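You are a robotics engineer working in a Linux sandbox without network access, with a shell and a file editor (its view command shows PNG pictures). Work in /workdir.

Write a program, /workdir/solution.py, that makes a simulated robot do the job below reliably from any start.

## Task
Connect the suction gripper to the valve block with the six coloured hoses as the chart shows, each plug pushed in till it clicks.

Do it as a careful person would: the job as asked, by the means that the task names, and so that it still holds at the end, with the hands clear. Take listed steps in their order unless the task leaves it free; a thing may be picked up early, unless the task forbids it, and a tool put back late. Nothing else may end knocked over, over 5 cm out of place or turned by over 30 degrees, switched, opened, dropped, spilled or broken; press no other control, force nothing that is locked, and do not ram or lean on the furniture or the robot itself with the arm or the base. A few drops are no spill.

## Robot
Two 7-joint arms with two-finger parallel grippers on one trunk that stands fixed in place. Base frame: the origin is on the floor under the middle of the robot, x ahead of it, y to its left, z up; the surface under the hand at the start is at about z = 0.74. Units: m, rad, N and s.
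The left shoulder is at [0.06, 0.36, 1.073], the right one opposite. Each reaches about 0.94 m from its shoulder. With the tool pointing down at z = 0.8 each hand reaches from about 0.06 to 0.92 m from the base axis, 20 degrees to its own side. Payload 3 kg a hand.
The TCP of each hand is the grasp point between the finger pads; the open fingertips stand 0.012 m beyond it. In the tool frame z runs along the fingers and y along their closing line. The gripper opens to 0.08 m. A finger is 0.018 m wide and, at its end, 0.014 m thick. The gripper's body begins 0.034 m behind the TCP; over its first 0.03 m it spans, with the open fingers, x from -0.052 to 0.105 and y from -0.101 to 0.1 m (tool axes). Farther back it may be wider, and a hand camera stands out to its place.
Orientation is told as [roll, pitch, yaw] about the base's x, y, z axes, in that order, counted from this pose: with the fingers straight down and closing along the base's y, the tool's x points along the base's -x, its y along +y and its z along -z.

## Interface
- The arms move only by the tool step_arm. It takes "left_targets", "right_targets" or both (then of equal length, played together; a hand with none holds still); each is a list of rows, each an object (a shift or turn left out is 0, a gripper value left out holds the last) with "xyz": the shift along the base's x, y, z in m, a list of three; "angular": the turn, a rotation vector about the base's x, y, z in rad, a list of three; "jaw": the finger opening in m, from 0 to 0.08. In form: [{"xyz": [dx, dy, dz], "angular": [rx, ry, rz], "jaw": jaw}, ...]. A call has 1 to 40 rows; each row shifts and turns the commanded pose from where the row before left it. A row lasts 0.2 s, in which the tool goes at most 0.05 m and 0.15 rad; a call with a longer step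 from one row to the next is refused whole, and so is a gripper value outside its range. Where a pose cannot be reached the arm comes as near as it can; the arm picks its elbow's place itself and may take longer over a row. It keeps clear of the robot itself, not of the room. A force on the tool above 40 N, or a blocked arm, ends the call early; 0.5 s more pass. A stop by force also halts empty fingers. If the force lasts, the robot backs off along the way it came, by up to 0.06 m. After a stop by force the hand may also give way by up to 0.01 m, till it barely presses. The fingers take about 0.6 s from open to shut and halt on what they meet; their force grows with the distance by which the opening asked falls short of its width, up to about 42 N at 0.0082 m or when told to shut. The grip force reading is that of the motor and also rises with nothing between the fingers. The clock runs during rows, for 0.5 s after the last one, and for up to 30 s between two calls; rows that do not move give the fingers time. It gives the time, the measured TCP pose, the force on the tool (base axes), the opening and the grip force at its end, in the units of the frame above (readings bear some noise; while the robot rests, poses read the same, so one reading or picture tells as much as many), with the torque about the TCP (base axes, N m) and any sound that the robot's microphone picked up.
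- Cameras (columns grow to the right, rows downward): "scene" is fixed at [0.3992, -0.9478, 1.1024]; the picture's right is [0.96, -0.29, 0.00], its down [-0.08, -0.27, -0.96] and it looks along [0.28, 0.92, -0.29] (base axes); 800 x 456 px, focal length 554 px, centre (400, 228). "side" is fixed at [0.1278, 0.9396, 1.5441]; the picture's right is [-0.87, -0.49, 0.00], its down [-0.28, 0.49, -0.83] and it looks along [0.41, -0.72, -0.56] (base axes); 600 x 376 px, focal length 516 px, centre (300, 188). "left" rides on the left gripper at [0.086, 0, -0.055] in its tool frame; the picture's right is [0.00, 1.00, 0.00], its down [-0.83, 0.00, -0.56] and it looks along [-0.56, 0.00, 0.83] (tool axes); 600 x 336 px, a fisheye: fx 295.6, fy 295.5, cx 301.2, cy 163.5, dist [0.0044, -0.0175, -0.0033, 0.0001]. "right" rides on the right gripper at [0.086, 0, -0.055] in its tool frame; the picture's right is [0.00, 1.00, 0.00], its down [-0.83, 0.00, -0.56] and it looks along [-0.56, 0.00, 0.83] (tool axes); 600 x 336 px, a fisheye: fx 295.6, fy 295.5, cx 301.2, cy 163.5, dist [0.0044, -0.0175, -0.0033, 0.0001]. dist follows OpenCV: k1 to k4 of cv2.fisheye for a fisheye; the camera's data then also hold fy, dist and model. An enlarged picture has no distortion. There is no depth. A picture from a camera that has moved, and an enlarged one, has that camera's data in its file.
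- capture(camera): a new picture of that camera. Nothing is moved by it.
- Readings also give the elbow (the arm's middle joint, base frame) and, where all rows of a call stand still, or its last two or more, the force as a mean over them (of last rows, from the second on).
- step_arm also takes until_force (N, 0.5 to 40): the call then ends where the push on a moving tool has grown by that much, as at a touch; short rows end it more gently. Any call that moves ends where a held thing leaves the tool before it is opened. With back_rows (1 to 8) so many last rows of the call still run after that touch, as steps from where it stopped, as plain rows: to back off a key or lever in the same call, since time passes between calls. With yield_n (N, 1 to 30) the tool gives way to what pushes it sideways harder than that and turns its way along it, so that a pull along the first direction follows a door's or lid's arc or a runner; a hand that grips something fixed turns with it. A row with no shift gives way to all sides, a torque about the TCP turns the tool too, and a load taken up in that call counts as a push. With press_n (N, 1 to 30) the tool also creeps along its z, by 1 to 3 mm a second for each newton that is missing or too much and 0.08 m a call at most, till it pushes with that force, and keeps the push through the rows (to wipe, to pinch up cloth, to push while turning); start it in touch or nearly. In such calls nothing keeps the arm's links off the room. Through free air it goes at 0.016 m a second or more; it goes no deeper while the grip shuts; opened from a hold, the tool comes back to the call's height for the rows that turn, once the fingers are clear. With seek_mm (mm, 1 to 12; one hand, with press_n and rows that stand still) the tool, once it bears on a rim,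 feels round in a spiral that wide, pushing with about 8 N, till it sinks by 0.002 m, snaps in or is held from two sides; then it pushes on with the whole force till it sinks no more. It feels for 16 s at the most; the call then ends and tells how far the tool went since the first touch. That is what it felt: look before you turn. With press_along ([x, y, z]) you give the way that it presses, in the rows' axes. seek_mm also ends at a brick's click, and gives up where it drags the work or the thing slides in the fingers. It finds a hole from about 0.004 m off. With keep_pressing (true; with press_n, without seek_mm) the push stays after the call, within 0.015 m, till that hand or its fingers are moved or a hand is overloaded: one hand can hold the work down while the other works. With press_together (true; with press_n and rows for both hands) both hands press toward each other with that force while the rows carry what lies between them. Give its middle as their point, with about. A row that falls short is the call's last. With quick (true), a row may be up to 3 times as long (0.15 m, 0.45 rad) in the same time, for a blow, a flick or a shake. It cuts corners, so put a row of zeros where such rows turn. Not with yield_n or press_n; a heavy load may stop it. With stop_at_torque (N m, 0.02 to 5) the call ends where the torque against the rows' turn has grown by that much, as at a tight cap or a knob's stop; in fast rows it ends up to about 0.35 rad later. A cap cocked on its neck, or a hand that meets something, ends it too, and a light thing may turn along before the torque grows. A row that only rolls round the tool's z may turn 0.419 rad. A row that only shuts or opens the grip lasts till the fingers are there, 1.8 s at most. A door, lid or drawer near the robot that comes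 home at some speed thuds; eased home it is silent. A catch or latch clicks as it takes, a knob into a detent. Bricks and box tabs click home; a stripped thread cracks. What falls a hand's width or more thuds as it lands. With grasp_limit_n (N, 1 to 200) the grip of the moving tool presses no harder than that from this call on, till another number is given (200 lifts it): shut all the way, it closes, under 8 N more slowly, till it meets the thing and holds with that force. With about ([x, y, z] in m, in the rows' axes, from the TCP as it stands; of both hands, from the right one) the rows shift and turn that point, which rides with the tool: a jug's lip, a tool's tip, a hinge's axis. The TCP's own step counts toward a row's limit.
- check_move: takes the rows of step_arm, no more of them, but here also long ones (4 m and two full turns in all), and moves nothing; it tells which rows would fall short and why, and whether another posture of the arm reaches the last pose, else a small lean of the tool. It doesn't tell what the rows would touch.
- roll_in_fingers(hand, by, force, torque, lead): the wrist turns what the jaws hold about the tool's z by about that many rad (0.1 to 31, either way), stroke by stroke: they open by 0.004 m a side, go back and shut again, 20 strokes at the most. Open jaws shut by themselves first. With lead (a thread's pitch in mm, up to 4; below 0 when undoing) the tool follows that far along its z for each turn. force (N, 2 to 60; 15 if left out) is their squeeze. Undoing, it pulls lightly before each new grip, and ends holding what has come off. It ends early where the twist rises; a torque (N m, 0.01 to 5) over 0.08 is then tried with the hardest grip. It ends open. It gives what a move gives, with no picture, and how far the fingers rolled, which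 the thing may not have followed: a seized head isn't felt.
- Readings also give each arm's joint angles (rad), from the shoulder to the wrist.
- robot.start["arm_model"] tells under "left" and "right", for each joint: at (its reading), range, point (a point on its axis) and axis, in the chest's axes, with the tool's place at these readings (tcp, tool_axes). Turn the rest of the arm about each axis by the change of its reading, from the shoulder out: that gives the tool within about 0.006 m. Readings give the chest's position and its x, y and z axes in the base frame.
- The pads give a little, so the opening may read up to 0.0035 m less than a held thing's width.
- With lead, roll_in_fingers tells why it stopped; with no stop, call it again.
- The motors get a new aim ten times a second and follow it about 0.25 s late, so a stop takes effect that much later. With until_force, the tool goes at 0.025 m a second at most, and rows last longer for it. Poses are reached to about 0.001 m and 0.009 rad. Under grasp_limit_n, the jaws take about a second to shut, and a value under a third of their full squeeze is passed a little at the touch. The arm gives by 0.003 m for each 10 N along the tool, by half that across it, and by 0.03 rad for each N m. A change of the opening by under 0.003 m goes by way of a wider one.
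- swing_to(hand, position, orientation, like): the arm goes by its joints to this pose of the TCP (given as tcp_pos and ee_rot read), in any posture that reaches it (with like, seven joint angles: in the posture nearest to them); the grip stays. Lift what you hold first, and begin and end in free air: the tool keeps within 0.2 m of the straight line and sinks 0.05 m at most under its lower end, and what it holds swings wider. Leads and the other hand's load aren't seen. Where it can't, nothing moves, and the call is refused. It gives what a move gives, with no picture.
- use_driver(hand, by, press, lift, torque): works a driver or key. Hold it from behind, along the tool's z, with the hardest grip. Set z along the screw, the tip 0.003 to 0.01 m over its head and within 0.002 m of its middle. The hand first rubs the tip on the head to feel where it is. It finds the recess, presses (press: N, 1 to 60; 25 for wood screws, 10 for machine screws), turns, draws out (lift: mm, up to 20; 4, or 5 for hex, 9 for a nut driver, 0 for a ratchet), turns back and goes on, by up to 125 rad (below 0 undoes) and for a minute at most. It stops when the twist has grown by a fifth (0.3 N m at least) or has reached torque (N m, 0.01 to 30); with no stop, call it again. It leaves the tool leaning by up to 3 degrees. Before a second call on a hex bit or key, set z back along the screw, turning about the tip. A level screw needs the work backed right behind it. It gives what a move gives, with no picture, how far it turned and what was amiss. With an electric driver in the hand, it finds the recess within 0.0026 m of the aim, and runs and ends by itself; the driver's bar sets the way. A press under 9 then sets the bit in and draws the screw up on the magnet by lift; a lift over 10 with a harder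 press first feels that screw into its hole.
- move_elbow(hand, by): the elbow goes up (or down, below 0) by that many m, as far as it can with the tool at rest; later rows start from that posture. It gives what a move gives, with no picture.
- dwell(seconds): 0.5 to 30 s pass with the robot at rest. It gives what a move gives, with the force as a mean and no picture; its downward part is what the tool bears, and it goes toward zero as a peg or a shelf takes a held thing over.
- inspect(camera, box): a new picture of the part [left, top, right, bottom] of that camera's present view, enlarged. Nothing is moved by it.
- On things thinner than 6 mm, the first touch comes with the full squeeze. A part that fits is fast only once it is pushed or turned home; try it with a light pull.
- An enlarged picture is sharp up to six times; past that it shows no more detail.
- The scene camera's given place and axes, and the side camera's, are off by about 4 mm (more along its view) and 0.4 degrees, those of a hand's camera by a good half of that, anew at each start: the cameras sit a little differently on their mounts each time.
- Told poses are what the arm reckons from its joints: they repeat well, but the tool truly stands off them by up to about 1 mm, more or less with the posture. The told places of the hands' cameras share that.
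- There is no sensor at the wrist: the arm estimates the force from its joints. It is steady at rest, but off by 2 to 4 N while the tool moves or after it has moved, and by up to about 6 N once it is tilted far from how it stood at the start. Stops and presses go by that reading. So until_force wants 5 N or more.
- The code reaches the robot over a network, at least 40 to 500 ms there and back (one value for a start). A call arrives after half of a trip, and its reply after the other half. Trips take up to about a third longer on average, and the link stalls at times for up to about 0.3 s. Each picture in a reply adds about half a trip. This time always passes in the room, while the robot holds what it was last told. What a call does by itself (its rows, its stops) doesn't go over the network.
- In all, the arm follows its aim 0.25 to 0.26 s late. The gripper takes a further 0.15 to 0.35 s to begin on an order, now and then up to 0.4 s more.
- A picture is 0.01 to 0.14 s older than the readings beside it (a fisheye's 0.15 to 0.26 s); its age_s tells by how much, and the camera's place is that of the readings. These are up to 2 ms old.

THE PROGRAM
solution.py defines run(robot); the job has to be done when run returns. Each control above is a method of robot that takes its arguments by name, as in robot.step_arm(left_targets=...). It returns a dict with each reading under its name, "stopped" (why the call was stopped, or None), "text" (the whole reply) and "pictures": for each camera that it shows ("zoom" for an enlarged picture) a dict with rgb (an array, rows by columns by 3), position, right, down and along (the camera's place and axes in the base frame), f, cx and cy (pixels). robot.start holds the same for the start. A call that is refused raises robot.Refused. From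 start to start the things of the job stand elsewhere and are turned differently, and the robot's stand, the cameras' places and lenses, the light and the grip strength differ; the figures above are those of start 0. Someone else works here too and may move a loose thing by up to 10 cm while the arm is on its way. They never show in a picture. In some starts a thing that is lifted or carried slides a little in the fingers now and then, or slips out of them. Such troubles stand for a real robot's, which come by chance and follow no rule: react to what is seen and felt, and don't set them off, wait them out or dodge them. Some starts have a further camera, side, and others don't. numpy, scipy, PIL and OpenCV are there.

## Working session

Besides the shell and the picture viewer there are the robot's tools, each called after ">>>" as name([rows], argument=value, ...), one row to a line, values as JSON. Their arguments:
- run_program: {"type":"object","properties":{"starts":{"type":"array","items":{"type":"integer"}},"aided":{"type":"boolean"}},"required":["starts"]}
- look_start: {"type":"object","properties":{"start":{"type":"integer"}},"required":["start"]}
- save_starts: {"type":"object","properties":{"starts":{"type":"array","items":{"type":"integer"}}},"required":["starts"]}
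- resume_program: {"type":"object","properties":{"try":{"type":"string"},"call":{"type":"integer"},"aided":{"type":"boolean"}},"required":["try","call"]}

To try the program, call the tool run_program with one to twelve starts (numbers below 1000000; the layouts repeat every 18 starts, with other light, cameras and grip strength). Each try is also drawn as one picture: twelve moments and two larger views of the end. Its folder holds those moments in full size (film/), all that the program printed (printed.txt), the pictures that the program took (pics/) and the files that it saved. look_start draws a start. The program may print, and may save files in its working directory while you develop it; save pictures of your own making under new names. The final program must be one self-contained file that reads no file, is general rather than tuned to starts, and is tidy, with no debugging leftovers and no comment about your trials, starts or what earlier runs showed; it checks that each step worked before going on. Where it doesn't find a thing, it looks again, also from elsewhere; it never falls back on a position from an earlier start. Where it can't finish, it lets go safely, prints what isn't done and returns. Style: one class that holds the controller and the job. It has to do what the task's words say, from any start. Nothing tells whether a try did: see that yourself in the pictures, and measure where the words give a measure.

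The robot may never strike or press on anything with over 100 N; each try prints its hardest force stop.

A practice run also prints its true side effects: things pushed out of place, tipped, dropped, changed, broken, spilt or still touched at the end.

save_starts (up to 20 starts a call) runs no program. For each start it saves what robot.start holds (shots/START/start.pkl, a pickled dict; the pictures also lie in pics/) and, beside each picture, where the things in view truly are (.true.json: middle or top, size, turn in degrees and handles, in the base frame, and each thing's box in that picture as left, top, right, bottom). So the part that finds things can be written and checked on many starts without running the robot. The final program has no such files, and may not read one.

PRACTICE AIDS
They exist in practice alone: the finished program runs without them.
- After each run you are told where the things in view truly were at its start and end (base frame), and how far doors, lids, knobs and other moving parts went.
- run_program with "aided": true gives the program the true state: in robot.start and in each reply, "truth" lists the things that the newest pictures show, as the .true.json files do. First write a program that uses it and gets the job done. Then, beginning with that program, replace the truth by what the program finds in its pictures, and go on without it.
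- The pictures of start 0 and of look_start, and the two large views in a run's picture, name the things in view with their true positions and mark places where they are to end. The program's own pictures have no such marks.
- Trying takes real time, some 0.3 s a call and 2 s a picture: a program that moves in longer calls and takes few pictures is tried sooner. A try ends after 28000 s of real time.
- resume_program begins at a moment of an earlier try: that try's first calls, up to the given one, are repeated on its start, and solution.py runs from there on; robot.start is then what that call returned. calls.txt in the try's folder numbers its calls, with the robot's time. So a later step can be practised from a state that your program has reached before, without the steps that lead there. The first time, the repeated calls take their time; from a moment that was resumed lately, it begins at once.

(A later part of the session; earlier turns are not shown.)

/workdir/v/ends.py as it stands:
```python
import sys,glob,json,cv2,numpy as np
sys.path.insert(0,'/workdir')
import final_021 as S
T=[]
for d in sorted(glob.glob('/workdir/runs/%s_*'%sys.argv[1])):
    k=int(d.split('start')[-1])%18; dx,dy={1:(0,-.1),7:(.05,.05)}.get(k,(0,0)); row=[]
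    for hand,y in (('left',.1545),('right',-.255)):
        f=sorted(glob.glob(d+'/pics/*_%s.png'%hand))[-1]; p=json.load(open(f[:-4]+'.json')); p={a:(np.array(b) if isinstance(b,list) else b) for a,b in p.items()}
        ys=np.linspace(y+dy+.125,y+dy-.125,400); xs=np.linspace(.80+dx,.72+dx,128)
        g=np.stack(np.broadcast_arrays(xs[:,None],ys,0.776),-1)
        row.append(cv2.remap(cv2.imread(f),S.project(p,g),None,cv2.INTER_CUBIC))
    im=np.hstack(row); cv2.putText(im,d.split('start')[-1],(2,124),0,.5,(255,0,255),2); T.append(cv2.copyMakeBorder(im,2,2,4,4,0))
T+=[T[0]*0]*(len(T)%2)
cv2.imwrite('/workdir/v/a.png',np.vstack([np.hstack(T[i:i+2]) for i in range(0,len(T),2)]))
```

View /workdir/v/a.png

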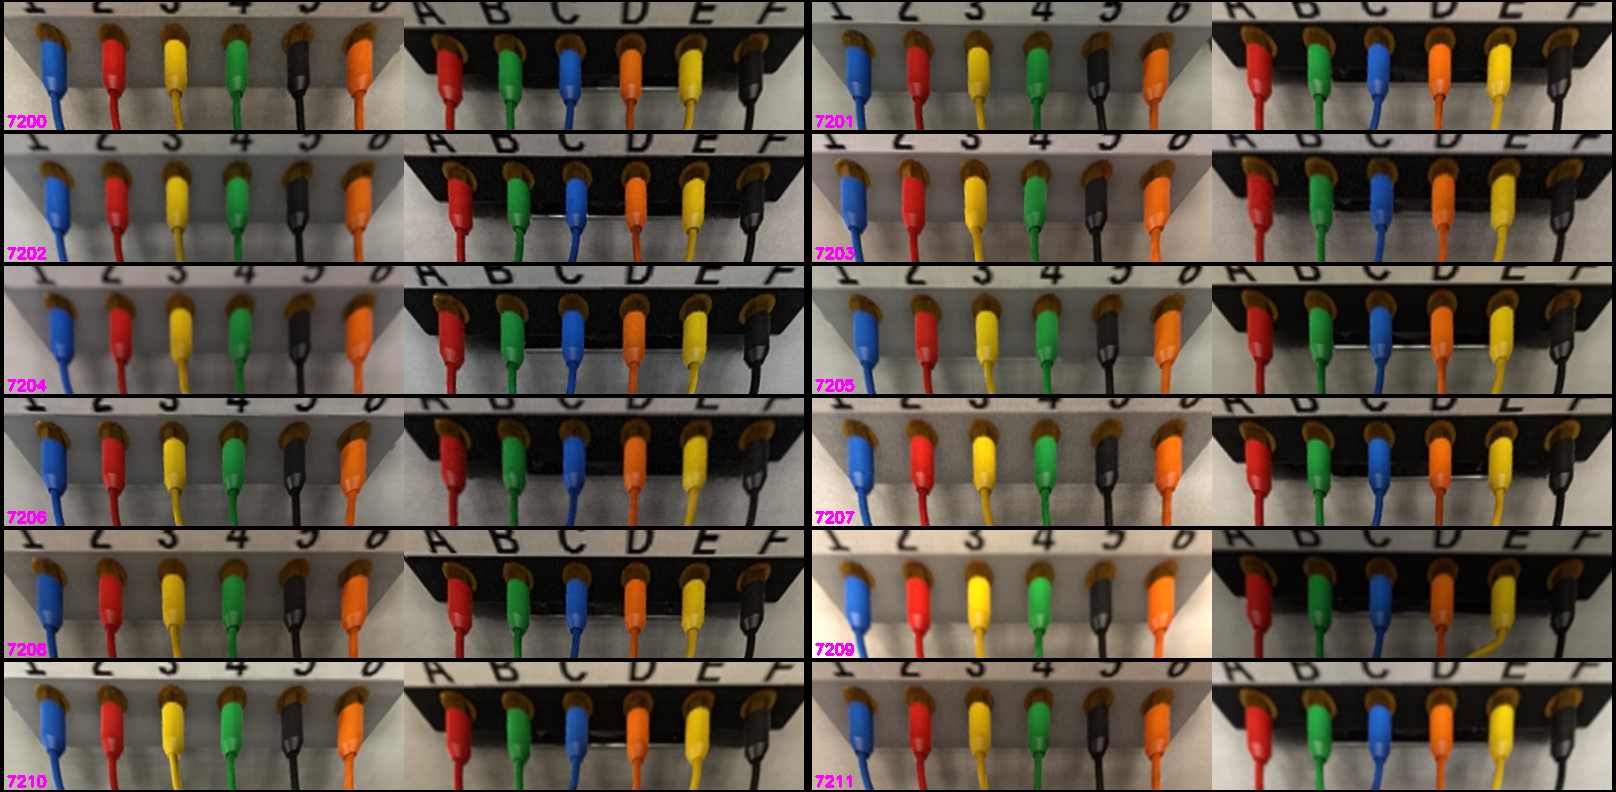

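>>> run_program(starts=[7212,7213,7214,7215,7216,7217,90001,90002,90005,90006,90009,90017])

```text
start 7212: the program ran to its end; ended at 816 s after 335 calls; force stops 0; side effects: none; picture: runs/041_start7212/film.png
truly, at the start (base frame, m): blue hose middle [0.76, 0.017, 0.743]; blue hose plug middle [0.743, 0.328, 0.747], turned -173.0 degrees; blue hose plug middle [0.758, -0.294, 0.747], turned 179.0 degrees; red hose middle [0.601, -0.037, 0.744]; red hose plug middle [0.66, 0.269, 0.747], turned 172.0 degrees; red hose plug middle [0.543, -0.343, 0.747], turned 170.0 degrees; yellow hose middle [0.701, 0.003, 0.743]; yellow hose plug middle [0.716, 0.314, 0.747], turned 177.0 degrees; yellow hose plug middle [0.686, -0.308, 0.747], turned 177.0 degrees; green hose middle [0.631, -0.126, 0.743]; green hose plug middle [0.587, 0.182, 0.747], turned -169.0 degrees; green hose plug middle [0.648, -0.436, 0.747], turned -177.0 degrees; black hose middle [0.738, -0.062, 0.743]; black hose plug middle [0.729, 0.249, 0.747], turned -178.0 degrees; black hose plug middle [0.746, -0.373, 0.747], turned -178.0 degrees; orange hose middle [0.661, 0.034, 0.744]
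truly, at the end (base frame, m): blue hose middle [0.67, 0.007, 0.754]; blue hose plug middle [0.764, 0.249, 0.776], turned 91.0 degrees; blue hose plug middle [0.763, -0.236, 0.776], turned -91.0 degrees; red hose middle [0.628, 0.024, 0.756]; red hose plug middle [0.764, 0.212, 0.776], turned 90.0 degrees; red hose plug middle [0.764, -0.16, 0.775], turned -90.0 degrees; yellow hose middle [0.671, -0.066, 0.755]; yellow hose plug middle [0.764, 0.173, 0.776], turned 91.0 degrees; yellow hose plug middle [0.763, -0.312, 0.775], turned -91.0 degrees; green hose middle [0.622, -0.03, 0.756]; green hose plug middle [0.764, 0.136, 0.776], turned 90.0 degrees; green hose plug middle [0.764, -0.198, 0.775], turned -90.0 degrees; black hose middle [0.651, -0.124, 0.754]; black hose plug middle [0.764, 0.097, 0.776], turned 91.0 degrees; black hose plug middle [0.763, -0.35, 0.776], turned -91.0 degrees; orange hose middle [0.623, -0.101, 0.755]
All six hoses are connected.

start 7213: the program ran to its end; ended at 538 s after 231 calls; force stops 0; side effects: none; picture: runs/041_start7213/film.png
truly, at the start (base frame, m): blue hose middle [0.668, -0.103, 0.743]; blue hose plug middle [0.666, 0.208, 0.747], turned -180.0 degrees; blue hose plug middle [0.67, -0.415, 0.747], turned -180.0 degrees; red hose middle [0.556, -0.005, 0.743]; red hose plug middle [0.561, 0.306, 0.747], turned 179.0 degrees; red hose plug middle [0.551, -0.317, 0.747], turned 179.0 degrees; yellow hose middle [0.692, -0.023, 0.743]; yellow hose plug middle [0.698, 0.289, 0.747], turned 179.0 degrees; yellow hose plug middle [0.686, -0.334, 0.747], turned 179.0 degrees; green hose middle [0.577, -0.125, 0.743]; green hose plug middle [0.598, 0.185, 0.747], turned 176.0 degrees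; green hose plug middle [0.556, -0.436, 0.747], turned 176.0 degrees; black hose middle [0.714, -0.105, 0.743]; black hose plug middle [0.723, 0.206, 0.747], turned 178.0 degrees; black hose plug middle [0.705, -0.416, 0.747], turned 178.0 degrees; orange hose middle [0.537, 0.057, 0.743]
truly, at the end (base frame, m): blue hose middle [0.667, 0.009, 0.757]; blue hose plug middle [0.764, 0.25, 0.776], turned 90.0 degrees; blue hose plug middle [0.764, -0.236, 0.776], turned -90.0 degrees; red hose middle [0.628, 0.025, 0.757]; red hose plug middle [0.764, 0.212, 0.776], turned 90.0 degrees; red hose plug middle [0.764, -0.16, 0.775], turned -90.0 degrees; yellow hose middle [0.67, -0.068, 0.754]; yellow hose plug middle [0.764, 0.174, 0.776], turned 90.0 degrees; yellow hose plug middle [0.764, -0.312, 0.776], turned -91.0 degrees; green hose middle [0.622, -0.031, 0.754]; green hose plug middle [0.764, 0.136, 0.776], turned 90.0 degrees; green hose plug middle [0.764, -0.198, 0.776], turned -90.0 degrees; black hose middle [0.652, -0.126, 0.753]; black hose plug middle [0.764, 0.097, 0.776], turned 91.0 degrees; black hose plug middle [0.764, -0.35, 0.776], turned -90.0 degrees; orange hose middle [0.622, -0.108, 0.755]
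All six hoses are connected.

start 7214: the program ran to its end; ended at 520 s after 238 calls; force stops 0; side effects: none; picture: runs/041_start7214/film.png
truly, at the start (base frame, m): blue hose middle [0.669, -0.12, 0.743]; blue hose plug middle [0.67, 0.192, 0.747], turned 179.0 degrees; blue hose plug middle [0.669, -0.431, 0.747], turned 180.0 degrees; red hose middle [0.566, 0.02, 0.743]; red hose plug middle [0.599, 0.324, 0.747], turned 163.0 degrees; red hose plug middle [0.617, -0.282, 0.747], turned -164.0 degrees; yellow hose middle [0.699, 0.003, 0.743]; yellow hose plug middle [0.691, 0.314, 0.747], turned -178.0 degrees; yellow hose plug middle [0.707, -0.308, 0.747], turned -178.0 degrees; green hose middle [0.598, -0.08, 0.745]; green hose plug middle [0.646, 0.227, 0.747], turned 176.0 degrees; green hose plug middle [0.542, -0.386, 0.747], turned 173.0 degrees; black hose middle [0.743, 0.009, 0.743]; black hose plug middle [0.725, 0.32, 0.747], turned -177.0 degrees; black hose plug middle [0.761, -0.302, 0.747], turned -177.0 degrees; orange hose middle [0.646, -0.001, 0.743]
truly, at the end (base frame, m): blue hose middle [0.67, 0.0, 0.757]; blue hose plug middle [0.764, 0.249, 0.776], turned 92.0 degrees; blue hose plug middle [0.764, -0.236, 0.776], turned -91.0 degrees; red hose middle [0.627, 0.024, 0.757]; red hose plug middle [0.764, 0.212, 0.775], turned 90.0 degrees; red hose plug middle [0.764, -0.16, 0.775], turned -90.0 degrees; yellow hose middle [0.669, -0.066, 0.755]; yellow hose plug middle [0.764, 0.173, 0.776], turned 91.0 degrees; yellow hose plug middle [0.764, -0.312, 0.776], turned -91.0 degrees; green hose middle [0.623, -0.031, 0.755]; green hose plug middle [0.764, 0.135, 0.776], turned 91.0 degrees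; green hose plug middle [0.764, -0.198, 0.776], turned -90.0 degrees; black hose middle [0.661, -0.119, 0.754]; black hose plug middle [0.764, 0.097, 0.776], turned 91.0 degrees; black hose plug middle [0.764, -0.35, 0.776], turned -91.0 degrees; orange hose middle [0.622, -0.105, 0.755]
All six hoses are connected.

start 7215: the program ran to its end; ended at 499 s after 211 calls; force stops 0; side effects: none; picture: runs/041_start7215/film.png
truly, at the start (base frame, m): blue hose middle [0.633, -0.103, 0.743]; blue hose plug middle [0.631, 0.209, 0.747], turned -178.0 degrees; blue hose plug middle [0.629, -0.414, 0.747], turned -179.0 degrees; red hose middle [0.551, -0.083, 0.743]; red hose plug middle [0.551, 0.229, 0.747], turned -180.0 degrees; red hose plug middle [0.552, -0.394, 0.747], turned -180.0 degrees; yellow hose middle [0.702, 0.014, 0.743]; yellow hose plug middle [0.716, 0.322, 0.747], turned 166.0 degrees; yellow hose plug middle [0.699, -0.296, 0.747], turned 178.0 degrees; green hose middle [0.58, -0.009, 0.743]; green hose plug middle [0.566, 0.303, 0.747], turned -177.0 degrees; green hose plug middle [0.595, -0.32, 0.747], turned -177.0 degrees; black hose middle [0.694, -0.095, 0.744]; black hose plug middle [0.736, 0.211, 0.747], turned 167.0 degrees; black hose plug middle [0.682, -0.406, 0.747], turned 178.0 degrees; orange hose middle [0.656, -0.036, 0.743]
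truly, at the end (base frame, m): blue hose middle [0.663, 0.003, 0.755]; blue hose plug middle [0.764, 0.249, 0.776], turned 91.0 degrees; blue hose plug middle [0.763, -0.236, 0.775], turned -91.0 degrees; red hose middle [0.628, 0.026, 0.756]; red hose plug middle [0.764, 0.212, 0.775], turned 90.0 degrees; red hose plug middle [0.764, -0.16, 0.776], turned -90.0 degrees; yellow hose middle [0.669, -0.069, 0.754]; yellow hose plug middle [0.764, 0.173, 0.775], turned 91.0 degrees; yellow hose plug middle [0.764, -0.312, 0.776], turned -91.0 degrees; green hose middle [0.621, -0.031, 0.755]; green hose plug middle [0.764, 0.136, 0.776], turned 90.0 degrees; green hose plug middle [0.764, -0.198, 0.776], turned -90.0 degrees; black hose middle [0.652, -0.126, 0.754]; black hose plug middle [0.764, 0.097, 0.776], turned 91.0 degrees; black hose plug middle [0.763, -0.35, 0.776], turned -90.0 degrees; orange hose middle [0.646, -0.09, 0.755]
All six hoses are connected.

start 7216: the program ran to its end; ended at 450 s after 218 calls; force stops 0; side effects: none; picture: runs/041_start7216/film.png
truly, at the start (base frame, m): blue hose middle [0.752, 0.029, 0.743]; blue hose plug middle [0.736, 0.34, 0.747], turned -177.0 degrees; blue hose plug middle [0.768, -0.282, 0.747], turned -177.0 degrees; red hose middle [0.555, 0.089, 0.743]; red hose plug middle [0.561, 0.4, 0.747], turned 179.0 degrees; red hose plug middle [0.549, -0.222, 0.747], turned 179.0 degrees; yellow hose middle [0.7, 0.027, 0.743]; yellow hose plug middle [0.697, 0.338, 0.747], turned -179.0 degrees; yellow hose plug middle [0.703, -0.285, 0.747], turned -179.0 degrees; green hose middle [0.566, -0.056, 0.743]; green hose plug middle [0.575, 0.255, 0.747], turned 178.0 degrees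; green hose plug middle [0.558, -0.367, 0.747], turned 178.0 degrees; black hose middle [0.733, -0.063, 0.743]; black hose plug middle [0.709, 0.248, 0.747], turned -176.0 degrees; black hose plug middle [0.758, -0.374, 0.747], turned -176.0 degrees; orange hose middle [0.632, -0.069, 0.743]
truly, at the end (base frame, m): blue hose middle [0.67, -0.002, 0.756]; blue hose plug middle [0.764, 0.25, 0.776], turned 92.0 degrees; blue hose plug middle [0.764, -0.236, 0.776], turned -91.0 degrees; red hose middle [0.628, 0.025, 0.758]; red hose plug middle [0.764, 0.212, 0.776], turned 91.0 degrees; red hose plug middle [0.764, -0.16, 0.776], turned -90.0 degrees; yellow hose middle [0.669, -0.066, 0.756]; yellow hose plug middle [0.764, 0.174, 0.776], turned 91.0 degrees; yellow hose plug middle [0.764, -0.312, 0.776], turned -90.0 degrees; green hose middle [0.621, -0.031, 0.756]; green hose plug middle [0.764, 0.136, 0.776], turned 90.0 degrees; green hose plug middle [0.764, -0.198, 0.776], turned -90.0 degrees; black hose middle [0.661, -0.118, 0.756]; black hose plug middle [0.764, 0.098, 0.776], turned 90.0 degrees; black hose plug middle [0.764, -0.35, 0.776], turned -90.0 degrees; orange hose middle [0.622, -0.107, 0.755]
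All six hoses are connected.

start 7217: the program ran to its end; ended at 529 s after 252 calls; force stops 0; side effects: none; picture: runs/041_start7217/film.png
truly, at the start (base frame, m): blue hose middle [0.726, -0.157, 0.746]; blue hose plug middle [0.539, 0.044, 0.747], turned -104.0 degrees; blue hose plug middle [0.771, -0.45, 0.747], turned -178.0 degrees; red hose middle [0.61, 0.049, 0.744]; red hose plug middle [0.67, 0.353, 0.747], turned 176.0 degrees; red hose plug middle [0.559, -0.256, 0.747], turned 179.0 degrees; yellow hose middle [0.718, 0.087, 0.745]; yellow hose plug middle [0.76, 0.396, 0.747], turned -5.0 degrees; yellow hose plug middle [0.669, -0.22, 0.747], turned -8.0 degrees; green hose middle [0.59, -0.062, 0.743]; green hose plug middle [0.575, 0.246, 0.747], turned 175.0 degrees; green hose plug middle [0.578, -0.364, 0.747], turned 158.0 degrees; black hose middle [0.726, -0.014, 0.743]; black hose plug middle [0.72, 0.295, 0.747], turned 176.0 degrees; black hose plug middle [0.74, -0.323, 0.747], turned 175.0 degrees; orange hose middle [0.627, -0.009, 0.745]
truly, at the end (base frame, m): blue hose middle [0.668, 0.002, 0.756]; blue hose plug middle [0.764, 0.249, 0.776], turned 92.0 degrees; blue hose plug middle [0.764, -0.236, 0.776], turned -90.0 degrees; red hose middle [0.629, 0.027, 0.756]; red hose plug middle [0.764, 0.212, 0.776], turned 90.0 degrees; red hose plug middle [0.764, -0.16, 0.776], turned -90.0 degrees; yellow hose middle [0.667, -0.07, 0.757]; yellow hose plug middle [0.764, 0.173, 0.776], turned -89.0 degrees; yellow hose plug middle [0.764, -0.312, 0.776], turned 90.0 degrees; green hose middle [0.62, -0.031, 0.758]; green hose plug middle [0.764, 0.136, 0.776], turned 90.0 degrees; green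 hose plug middle [0.764, -0.198, 0.776], turned -90.0 degrees; black hose middle [0.663, -0.117, 0.757]; black hose plug middle [0.764, 0.098, 0.776], turned 91.0 degrees; black hose plug middle [0.763, -0.35, 0.775], turned -91.0 degrees; orange hose middle [0.621, -0.105, 0.755]
All six hoses are connected.

start 90001: the program ran to its end; ended at 683 s after 274 calls; force stops 0; side effects: none; picture: runs/041_start90001/film.png
truly, at the start (base frame, m): blue hose middle [0.691, -0.191, 0.744]; blue hose plug middle [0.759, 0.11, 0.747], turned 163.0 degrees; blue hose plug middle [0.676, -0.5, 0.747], turned -179.0 degrees; red hose middle [0.551, -0.178, 0.743]; red hose plug middle [0.539, 0.134, 0.747], turned -178.0 degrees; red hose plug middle [0.563, -0.489, 0.747], turned -178.0 degrees; yellow hose middle [0.738, -0.075, 0.743]; yellow hose plug middle [0.695, 0.23, 0.747], turned -179.0 degrees; yellow hose plug middle [0.744, -0.377, 0.747], turned 165.0 degrees; green hose middle [0.606, -0.21, 0.743]; green hose plug middle [0.591, 0.102, 0.747], turned -177.0 degrees; green hose plug middle [0.621, -0.521, 0.747], turned -177.0 degrees; black hose middle [0.715, -0.224, 0.744]; black hose plug middle [0.763, 0.078, 0.747], turned 158.0 degrees; black hose plug middle [0.709, -0.534, 0.747], turned 178.0 degrees; orange hose middle [0.645, -0.035, 0.743]
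truly, at the end (base frame, m): blue hose middle [0.671, -0.096, 0.761]; blue hose plug middle [0.764, 0.149, 0.776], turned 90.0 degrees; blue hose plug middle [0.764, -0.336, 0.776], turned -91.0 degrees; red hose middle [0.628, -0.074, 0.757]; red hose plug middle [0.764, 0.112, 0.775], turned 90.0 degrees; red hose plug middle [0.764, -0.26, 0.776], turned -90.0 degrees; yellow hose middle [0.67, -0.167, 0.753]; yellow hose plug middle [0.764, 0.074, 0.776], turned 90.0 degrees; yellow hose plug middle [0.764, -0.412, 0.776], turned -91.0 degrees; green hose middle [0.652, -0.158, 0.755]; green hose plug middle [0.764, 0.036, 0.776], turned 90.0 degrees; green hose plug middle [0.764, -0.298, 0.776], turned -89.0 degrees; black hose middle [0.657, -0.236, 0.754]; black hose plug middle [0.764, -0.003, 0.776], turned 91.0 degrees; black hose plug middle [0.763, -0.45, 0.776], turned -91.0 degrees; orange hose middle [0.622, -0.206, 0.755]
All six hoses are connected.

start 90002: the program ran to its end; ended at 668 s after 278 calls; force stops 0; side effects: none; picture: runs/041_start90002/film.png
truly, at the start (base frame, m): blue hose middle [0.667, -0.11, 0.745]; blue hose plug middle [0.657, 0.202, 0.747], turned -176.0 degrees; blue hose plug middle [0.669, -0.421, 0.747], turned 180.0 degrees; red hose middle [0.567, 0.019, 0.743]; red hose plug middle [0.574, 0.331, 0.747], turned 175.0 degrees; red hose plug middle [0.563, -0.293, 0.747], turned 179.0 degrees; yellow hose middle [0.723, 0.08, 0.743]; yellow hose plug middle [0.741, 0.39, 0.747], turned 176.0 degrees; yellow hose plug middle [0.69, -0.23, 0.747], turned 176.0 degrees; green hose middle [0.601, -0.056, 0.746]; green hose plug middle [0.675, 0.243, 0.749], turned 158.0 degrees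; green hose plug middle [0.582, -0.365, 0.747], turned -180.0 degrees; black hose middle [0.752, -0.117, 0.744]; black hose plug middle [0.682, 0.182, 0.747], turned -156.0 degrees; black hose plug middle [0.763, -0.426, 0.747], turned -177.0 degrees; orange hose middle [0.702, 0.081, 0.746]
truly, at the end (base frame, m): blue hose middle [0.668, 0.006, 0.759]; blue hose plug middle [0.764, 0.249, 0.776], turned 91.0 degrees; blue hose plug middle [0.764, -0.236, 0.775], turned -90.0 degrees; red hose middle [0.628, 0.024, 0.758]; red hose plug middle [0.764, 0.212, 0.776], turned 90.0 degrees; red hose plug middle [0.764, -0.16, 0.776], turned -90.0 degrees; yellow hose middle [0.667, -0.069, 0.753]; yellow hose plug middle [0.764, 0.173, 0.776], turned 91.0 degrees; yellow hose plug middle [0.763, -0.312, 0.776], turned -91.0 degrees; green hose middle [0.622, -0.027, 0.755]; green hose plug middle [0.764, 0.136, 0.776], turned -90.0 degrees; green hose plug middle [0.764, -0.198, 0.776], turned 90.0 degrees; black hose middle [0.65, -0.126, 0.757]; black hose plug middle [0.764, 0.097, 0.776], turned 91.0 degrees; black hose plug middle [0.764, -0.35, 0.776], turned -90.0 degrees; orange hose middle [0.624, -0.098, 0.757]
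All six hoses are connected.

start 90005: the program ran to its end; ended at 538 s after 246 calls; force stops 0; side effects: none; picture: runs/041_start90005/film.png
truly, at the start (base frame, m): blue hose middle [0.657, -0.072, 0.744]; blue hose plug middle [0.594, 0.23, 0.747], turned -160.0 degrees; blue hose plug middle [0.658, -0.381, 0.747], turned 179.0 degrees; red hose middle [0.556, -0.057, 0.743]; red hose plug middle [0.557, 0.255, 0.747], turned 180.0 degrees; red hose plug middle [0.555, -0.368, 0.747], turned 180.0 degrees; yellow hose middle [0.69, 0.098, 0.743]; yellow hose plug middle [0.655, 0.407, 0.747], turned -176.0 degrees; yellow hose plug middle [0.701, -0.211, 0.747], turned -177.0 degrees; green hose middle [0.604, -0.119, 0.743]; green hose plug middle [0.591, 0.192, 0.747], turned -175.0 degrees; green hose plug middle [0.614, -0.431, 0.747], turned -178.0 degrees; black hose middle [0.719, -0.051, 0.743]; black hose plug middle [0.729, 0.26, 0.747], turned 178.0 degrees; black hose plug middle [0.709, -0.363, 0.747], turned 178.0 degrees; orange hose middle [0.664, 0.062, 0.744]
truly, at the end (base frame, m): blue hose middle [0.669, 0.009, 0.758]; blue hose plug middle [0.764, 0.25, 0.776], turned 91.0 degrees; blue hose plug middle [0.764, -0.236, 0.776], turned -91.0 degrees; red hose middle [0.628, 0.025, 0.756]; red hose plug middle [0.764, 0.212, 0.776], turned 90.0 degrees; red hose plug middle [0.764, -0.16, 0.775], turned -90.0 degrees; yellow hose middle [0.666, -0.065, 0.756]; yellow hose plug middle [0.764, 0.174, 0.776], turned 91.0 degrees; yellow hose plug middle [0.764, -0.311, 0.776], turned -92.0 degrees; green hose middle [0.621, -0.031, 0.755]; green hose plug middle [0.764, 0.136, 0.776], turned 90.0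 degrees; green hose plug middle [0.764, -0.198, 0.776], turned -90.0 degrees; black hose middle [0.658, -0.129, 0.754]; black hose plug middle [0.764, 0.098, 0.776], turned 90.0 degrees; black hose plug middle [0.764, -0.35, 0.776], turned -90.0 degrees; orange hose middle [0.622, -0.105, 0.755]
Trying again: the black hose slipped from the right hand.
All six hoses are connected.

start 90006: the program ran to its end; ended at 585 s after 229 calls; force stops 0; side effects: none; picture: runs/041_start90006/film.png
truly, at the start (base frame, m): blue hose middle [0.67, -0.083, 0.743]; blue hose plug middle [0.662, 0.229, 0.747], turned -178.0 degrees; blue hose plug middle [0.679, -0.394, 0.747], turned -178.0 degrees; red hose middle [0.573, 0.052, 0.743]; red hose plug middle [0.593, 0.362, 0.747], turned 177.0 degrees; red hose plug middle [0.55, -0.259, 0.747], turned 176.0 degrees; yellow hose middle [0.742, 0.033, 0.744]; yellow hose plug middle [0.778, 0.342, 0.747], turned -7.0 degrees; yellow hose plug middle [0.702, -0.276, 0.747], turned -8.0 degrees; green hose middle [0.605, -0.151, 0.744]; green hose plug middle [0.556, 0.155, 0.747], turned -163.0 degrees; green hose plug middle [0.636, -0.461, 0.747], turned -175.0 degrees; black hose middle [0.733, 0.007, 0.744]; black hose plug middle [0.728, 0.315, 0.747], turned 171.0 degrees; black hose plug middle [0.722, -0.299, 0.747], turned 165.0 degrees; orange hose middle [0.614, -0.068, 0.744]
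truly, at the end (base frame, m): blue hose middle [0.67, 0.009, 0.754]; blue hose plug middle [0.764, 0.25, 0.776], turned 90.0 degrees; blue hose plug middle [0.764, -0.236, 0.776], turned -90.0 degrees; red hose middle [0.628, 0.026, 0.756]; red hose plug middle [0.764, 0.212, 0.776], turned 90.0 degrees; red hose plug middle [0.764, -0.16, 0.776], turned -90.0 degrees; yellow hose middle [0.667, -0.071, 0.755]; yellow hose plug middle [0.764, 0.173, 0.776], turned -89.0 degrees; yellow hose plug middle [0.764, -0.312, 0.776], turned 89.0 degrees; green hose middle [0.621, -0.031, 0.756]; green hose plug middle [0.764, 0.136, 0.776], turned 90.0 degrees; green hose plug middle [0.764, -0.198, 0.776], turned -90.0 degrees; black hose middle [0.652, -0.126, 0.755]; black hose plug middle [0.764, 0.097, 0.776], turned 91.0 degrees; black hose plug middle [0.764, -0.35, 0.776], turned -91.0 degrees; orange hose middle [0.621, -0.107, 0.755]
All six hoses are connected.

start 90009: the program ran to its end; ended at 457 s after 217 calls; force stops 0; side effects: none; picture: runs/041_start90009/film.png
truly, at the start (base frame, m): blue hose middle [0.646, -0.125, 0.743]; blue hose plug middle [0.646, 0.187, 0.747], turned -180.0 degrees; blue hose plug middle [0.646, -0.436, 0.747], turned -180.0 degrees; red hose middle [0.544, -0.065, 0.743]; red hose plug middle [0.547, 0.246, 0.747], turned 179.0 degrees; red hose plug middle [0.54, -0.377, 0.747], turned 179.0 degrees; yellow hose middle [0.683, 0.095, 0.743]; yellow hose plug middle [0.673, 0.406, 0.747], turned -178.0 degrees; yellow hose plug middle [0.692, -0.216, 0.747], turned -178.0 degrees; green hose middle [0.586, -0.123, 0.743]; green hose plug middle [0.585, 0.189, 0.747], turned -180.0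 degrees; green hose plug middle [0.587, -0.434, 0.747], turned -180.0 degrees; black hose middle [0.864, -0.112, 0.743]; black hose plug middle [0.881, 0.199, 0.747], turned 177.0 degrees; black hose plug middle [0.847, -0.423, 0.747], turned 177.0 degrees; orange hose middle [0.632, -0.03, 0.743]
truly, at the end (base frame, m): blue hose middle [0.668, 0.009, 0.758]; blue hose plug middle [0.764, 0.249, 0.776], turned 91.0 degrees; blue hose plug middle [0.764, -0.236, 0.775], turned -91.0 degrees; red hose middle [0.628, 0.026, 0.756]; red hose plug middle [0.764, 0.212, 0.776], turned 90.0 degrees; red hose plug middle [0.764, -0.16, 0.776], turned -90.0 degrees; yellow hose middle [0.669, -0.068, 0.754]; yellow hose plug middle [0.764, 0.174, 0.776], turned 90.0 degrees; yellow hose plug middle [0.764, -0.312, 0.776], turned -90.0 degrees; green hose middle [0.621, -0.032, 0.755]; green hose plug middle [0.764, 0.136, 0.775], turned 90.0 degrees; green hose plug middle [0.764, -0.198, 0.775], turned -90.0 degrees; black hose middle [0.651, -0.127, 0.753]; black hose plug middle [0.764, 0.098, 0.776], turned 91.0 degrees; black hose plug middle [0.764, -0.35, 0.776], turned -90.0 degrees; orange hose middle [0.621, -0.107, 0.754]
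All six hoses are connected.

start 90017: the program ran to its end; ended at 594 s after 269 calls; force stops 0; side effects: none; picture: runs/041_start90017/film.png
truly, at the start (base frame, m): blue hose middle [0.726, -0.157, 0.746]; blue hose plug middle [0.539, 0.044, 0.747], turned -104.0 degrees; blue hose plug middle [0.771, -0.45, 0.747], turned -178.0 degrees; red hose middle [0.61, 0.049, 0.744]; red hose plug middle [0.67, 0.353, 0.747], turned 176.0 degrees; red hose plug middle [0.559, -0.256, 0.747], turned 179.0 degrees; yellow hose middle [0.718, 0.087, 0.745]; yellow hose plug middle [0.76, 0.396, 0.747], turned -5.0 degrees; yellow hose plug middle [0.669, -0.22, 0.747], turned -8.0 degrees; green hose middle [0.59, -0.062, 0.743]; green hose plug middle [0.575, 0.246, 0.747], turned 175.0 degrees; green hose plug middle [0.578, -0.364, 0.747], turned 158.0 degrees; black hose middle [0.726, -0.014, 0.743]; black hose plug middle [0.72, 0.295, 0.747], turned 176.0 degrees; black hose plug middle [0.74, -0.323, 0.747], turned 175.0 degrees; orange hose middle [0.627, -0.009, 0.745]
truly, at the end (base frame, m): blue hose middle [0.669, 0.002, 0.755]; blue hose plug middle [0.764, 0.249, 0.776], turned 91.0 degrees; blue hose plug middle [0.763, -0.236, 0.776], turned -91.0 degrees; red hose middle [0.629, 0.027, 0.756]; red hose plug middle [0.764, 0.212, 0.776], turned 90.0 degrees; red hose plug middle [0.764, -0.16, 0.776], turned -90.0 degrees; yellow hose middle [0.668, -0.069, 0.757]; yellow hose plug middle [0.764, 0.173, 0.776], turned -89.0 degrees; yellow hose plug middle [0.764, -0.312, 0.776], turned 90.0 degrees; green hose middle [0.621, -0.03, 0.758]; green hose plug middle [0.764, 0.136, 0.776], turned 90.0 degrees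; green hose plug middle [0.764, -0.198, 0.776], turned -90.0 degrees; black hose middle [0.662, -0.118, 0.755]; black hose plug middle [0.764, 0.098, 0.776], turned 90.0 degrees; black hose plug middle [0.763, -0.35, 0.775], turned -90.0 degrees; orange hose middle [0.622, -0.104, 0.755]
All six hoses are connected.
```

```bash
cd /workdir && python v/ends.py 041; md5sum solution.py runs/040_start7200/solution.py runs/041_start90017/solution.py; cat runs/041_*/printed.txt | sort | uniq -c
```

```text
09858143009ee1409f80eba1cbe25a11  solution.py
09858143009ee1409f80eba1cbe25a11  runs/040_start7200/solution.py
09858143009ee1409f80eba1cbe25a11  runs/041_start90017/solution.py
     12 All six hoses are connected.
      1 Trying again: the black hose slipped from the right hand.
```

View /workdir/v/a.png

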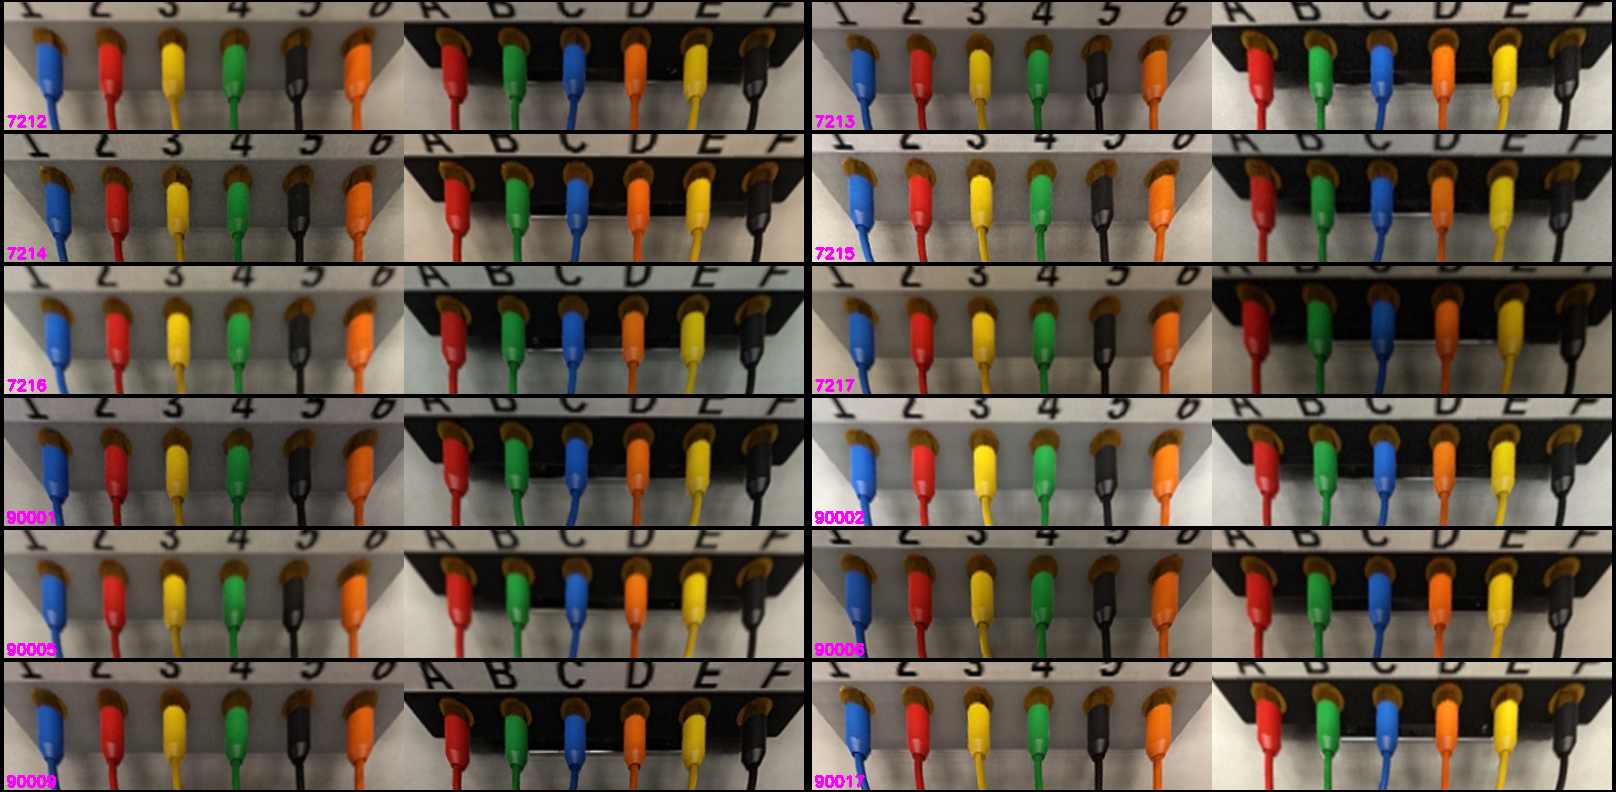

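View /workdir/runs/041_start90005/film.png

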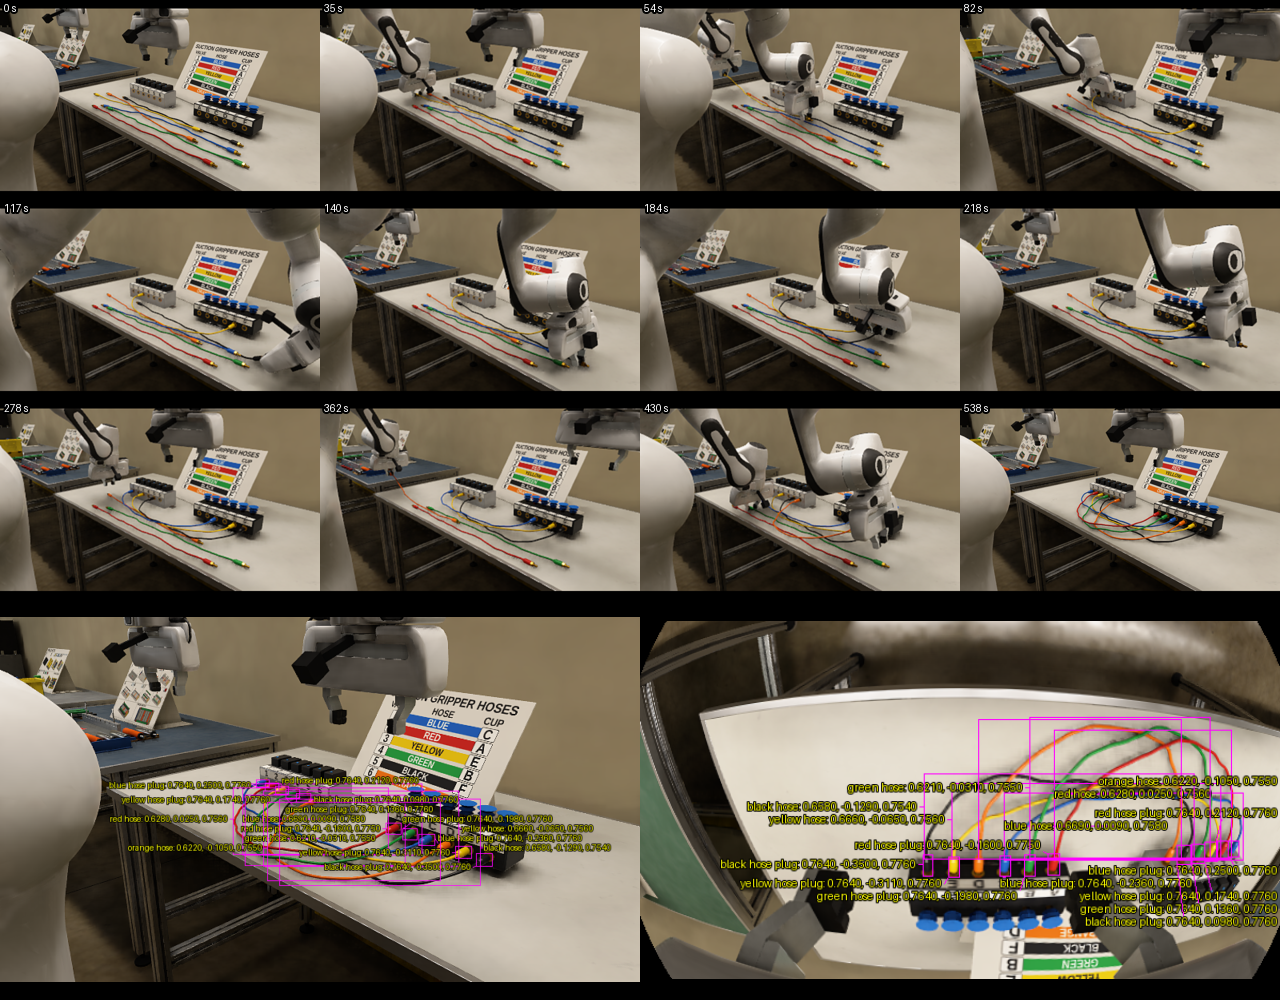

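```bash
cd /workdir && md5sum solution.py final_021.py && python3 -m py_compile solution.py && echo compiled && wc -l solution.py && grep -nE "open\(|imread|np\.load|pickle|truth" solution.py | head
```

```text
09858143009ee1409f80eba1cbe25a11  solution.py
09858143009ee1409f80eba1cbe25a11  final_021.py
compiled
1544 solution.py
```

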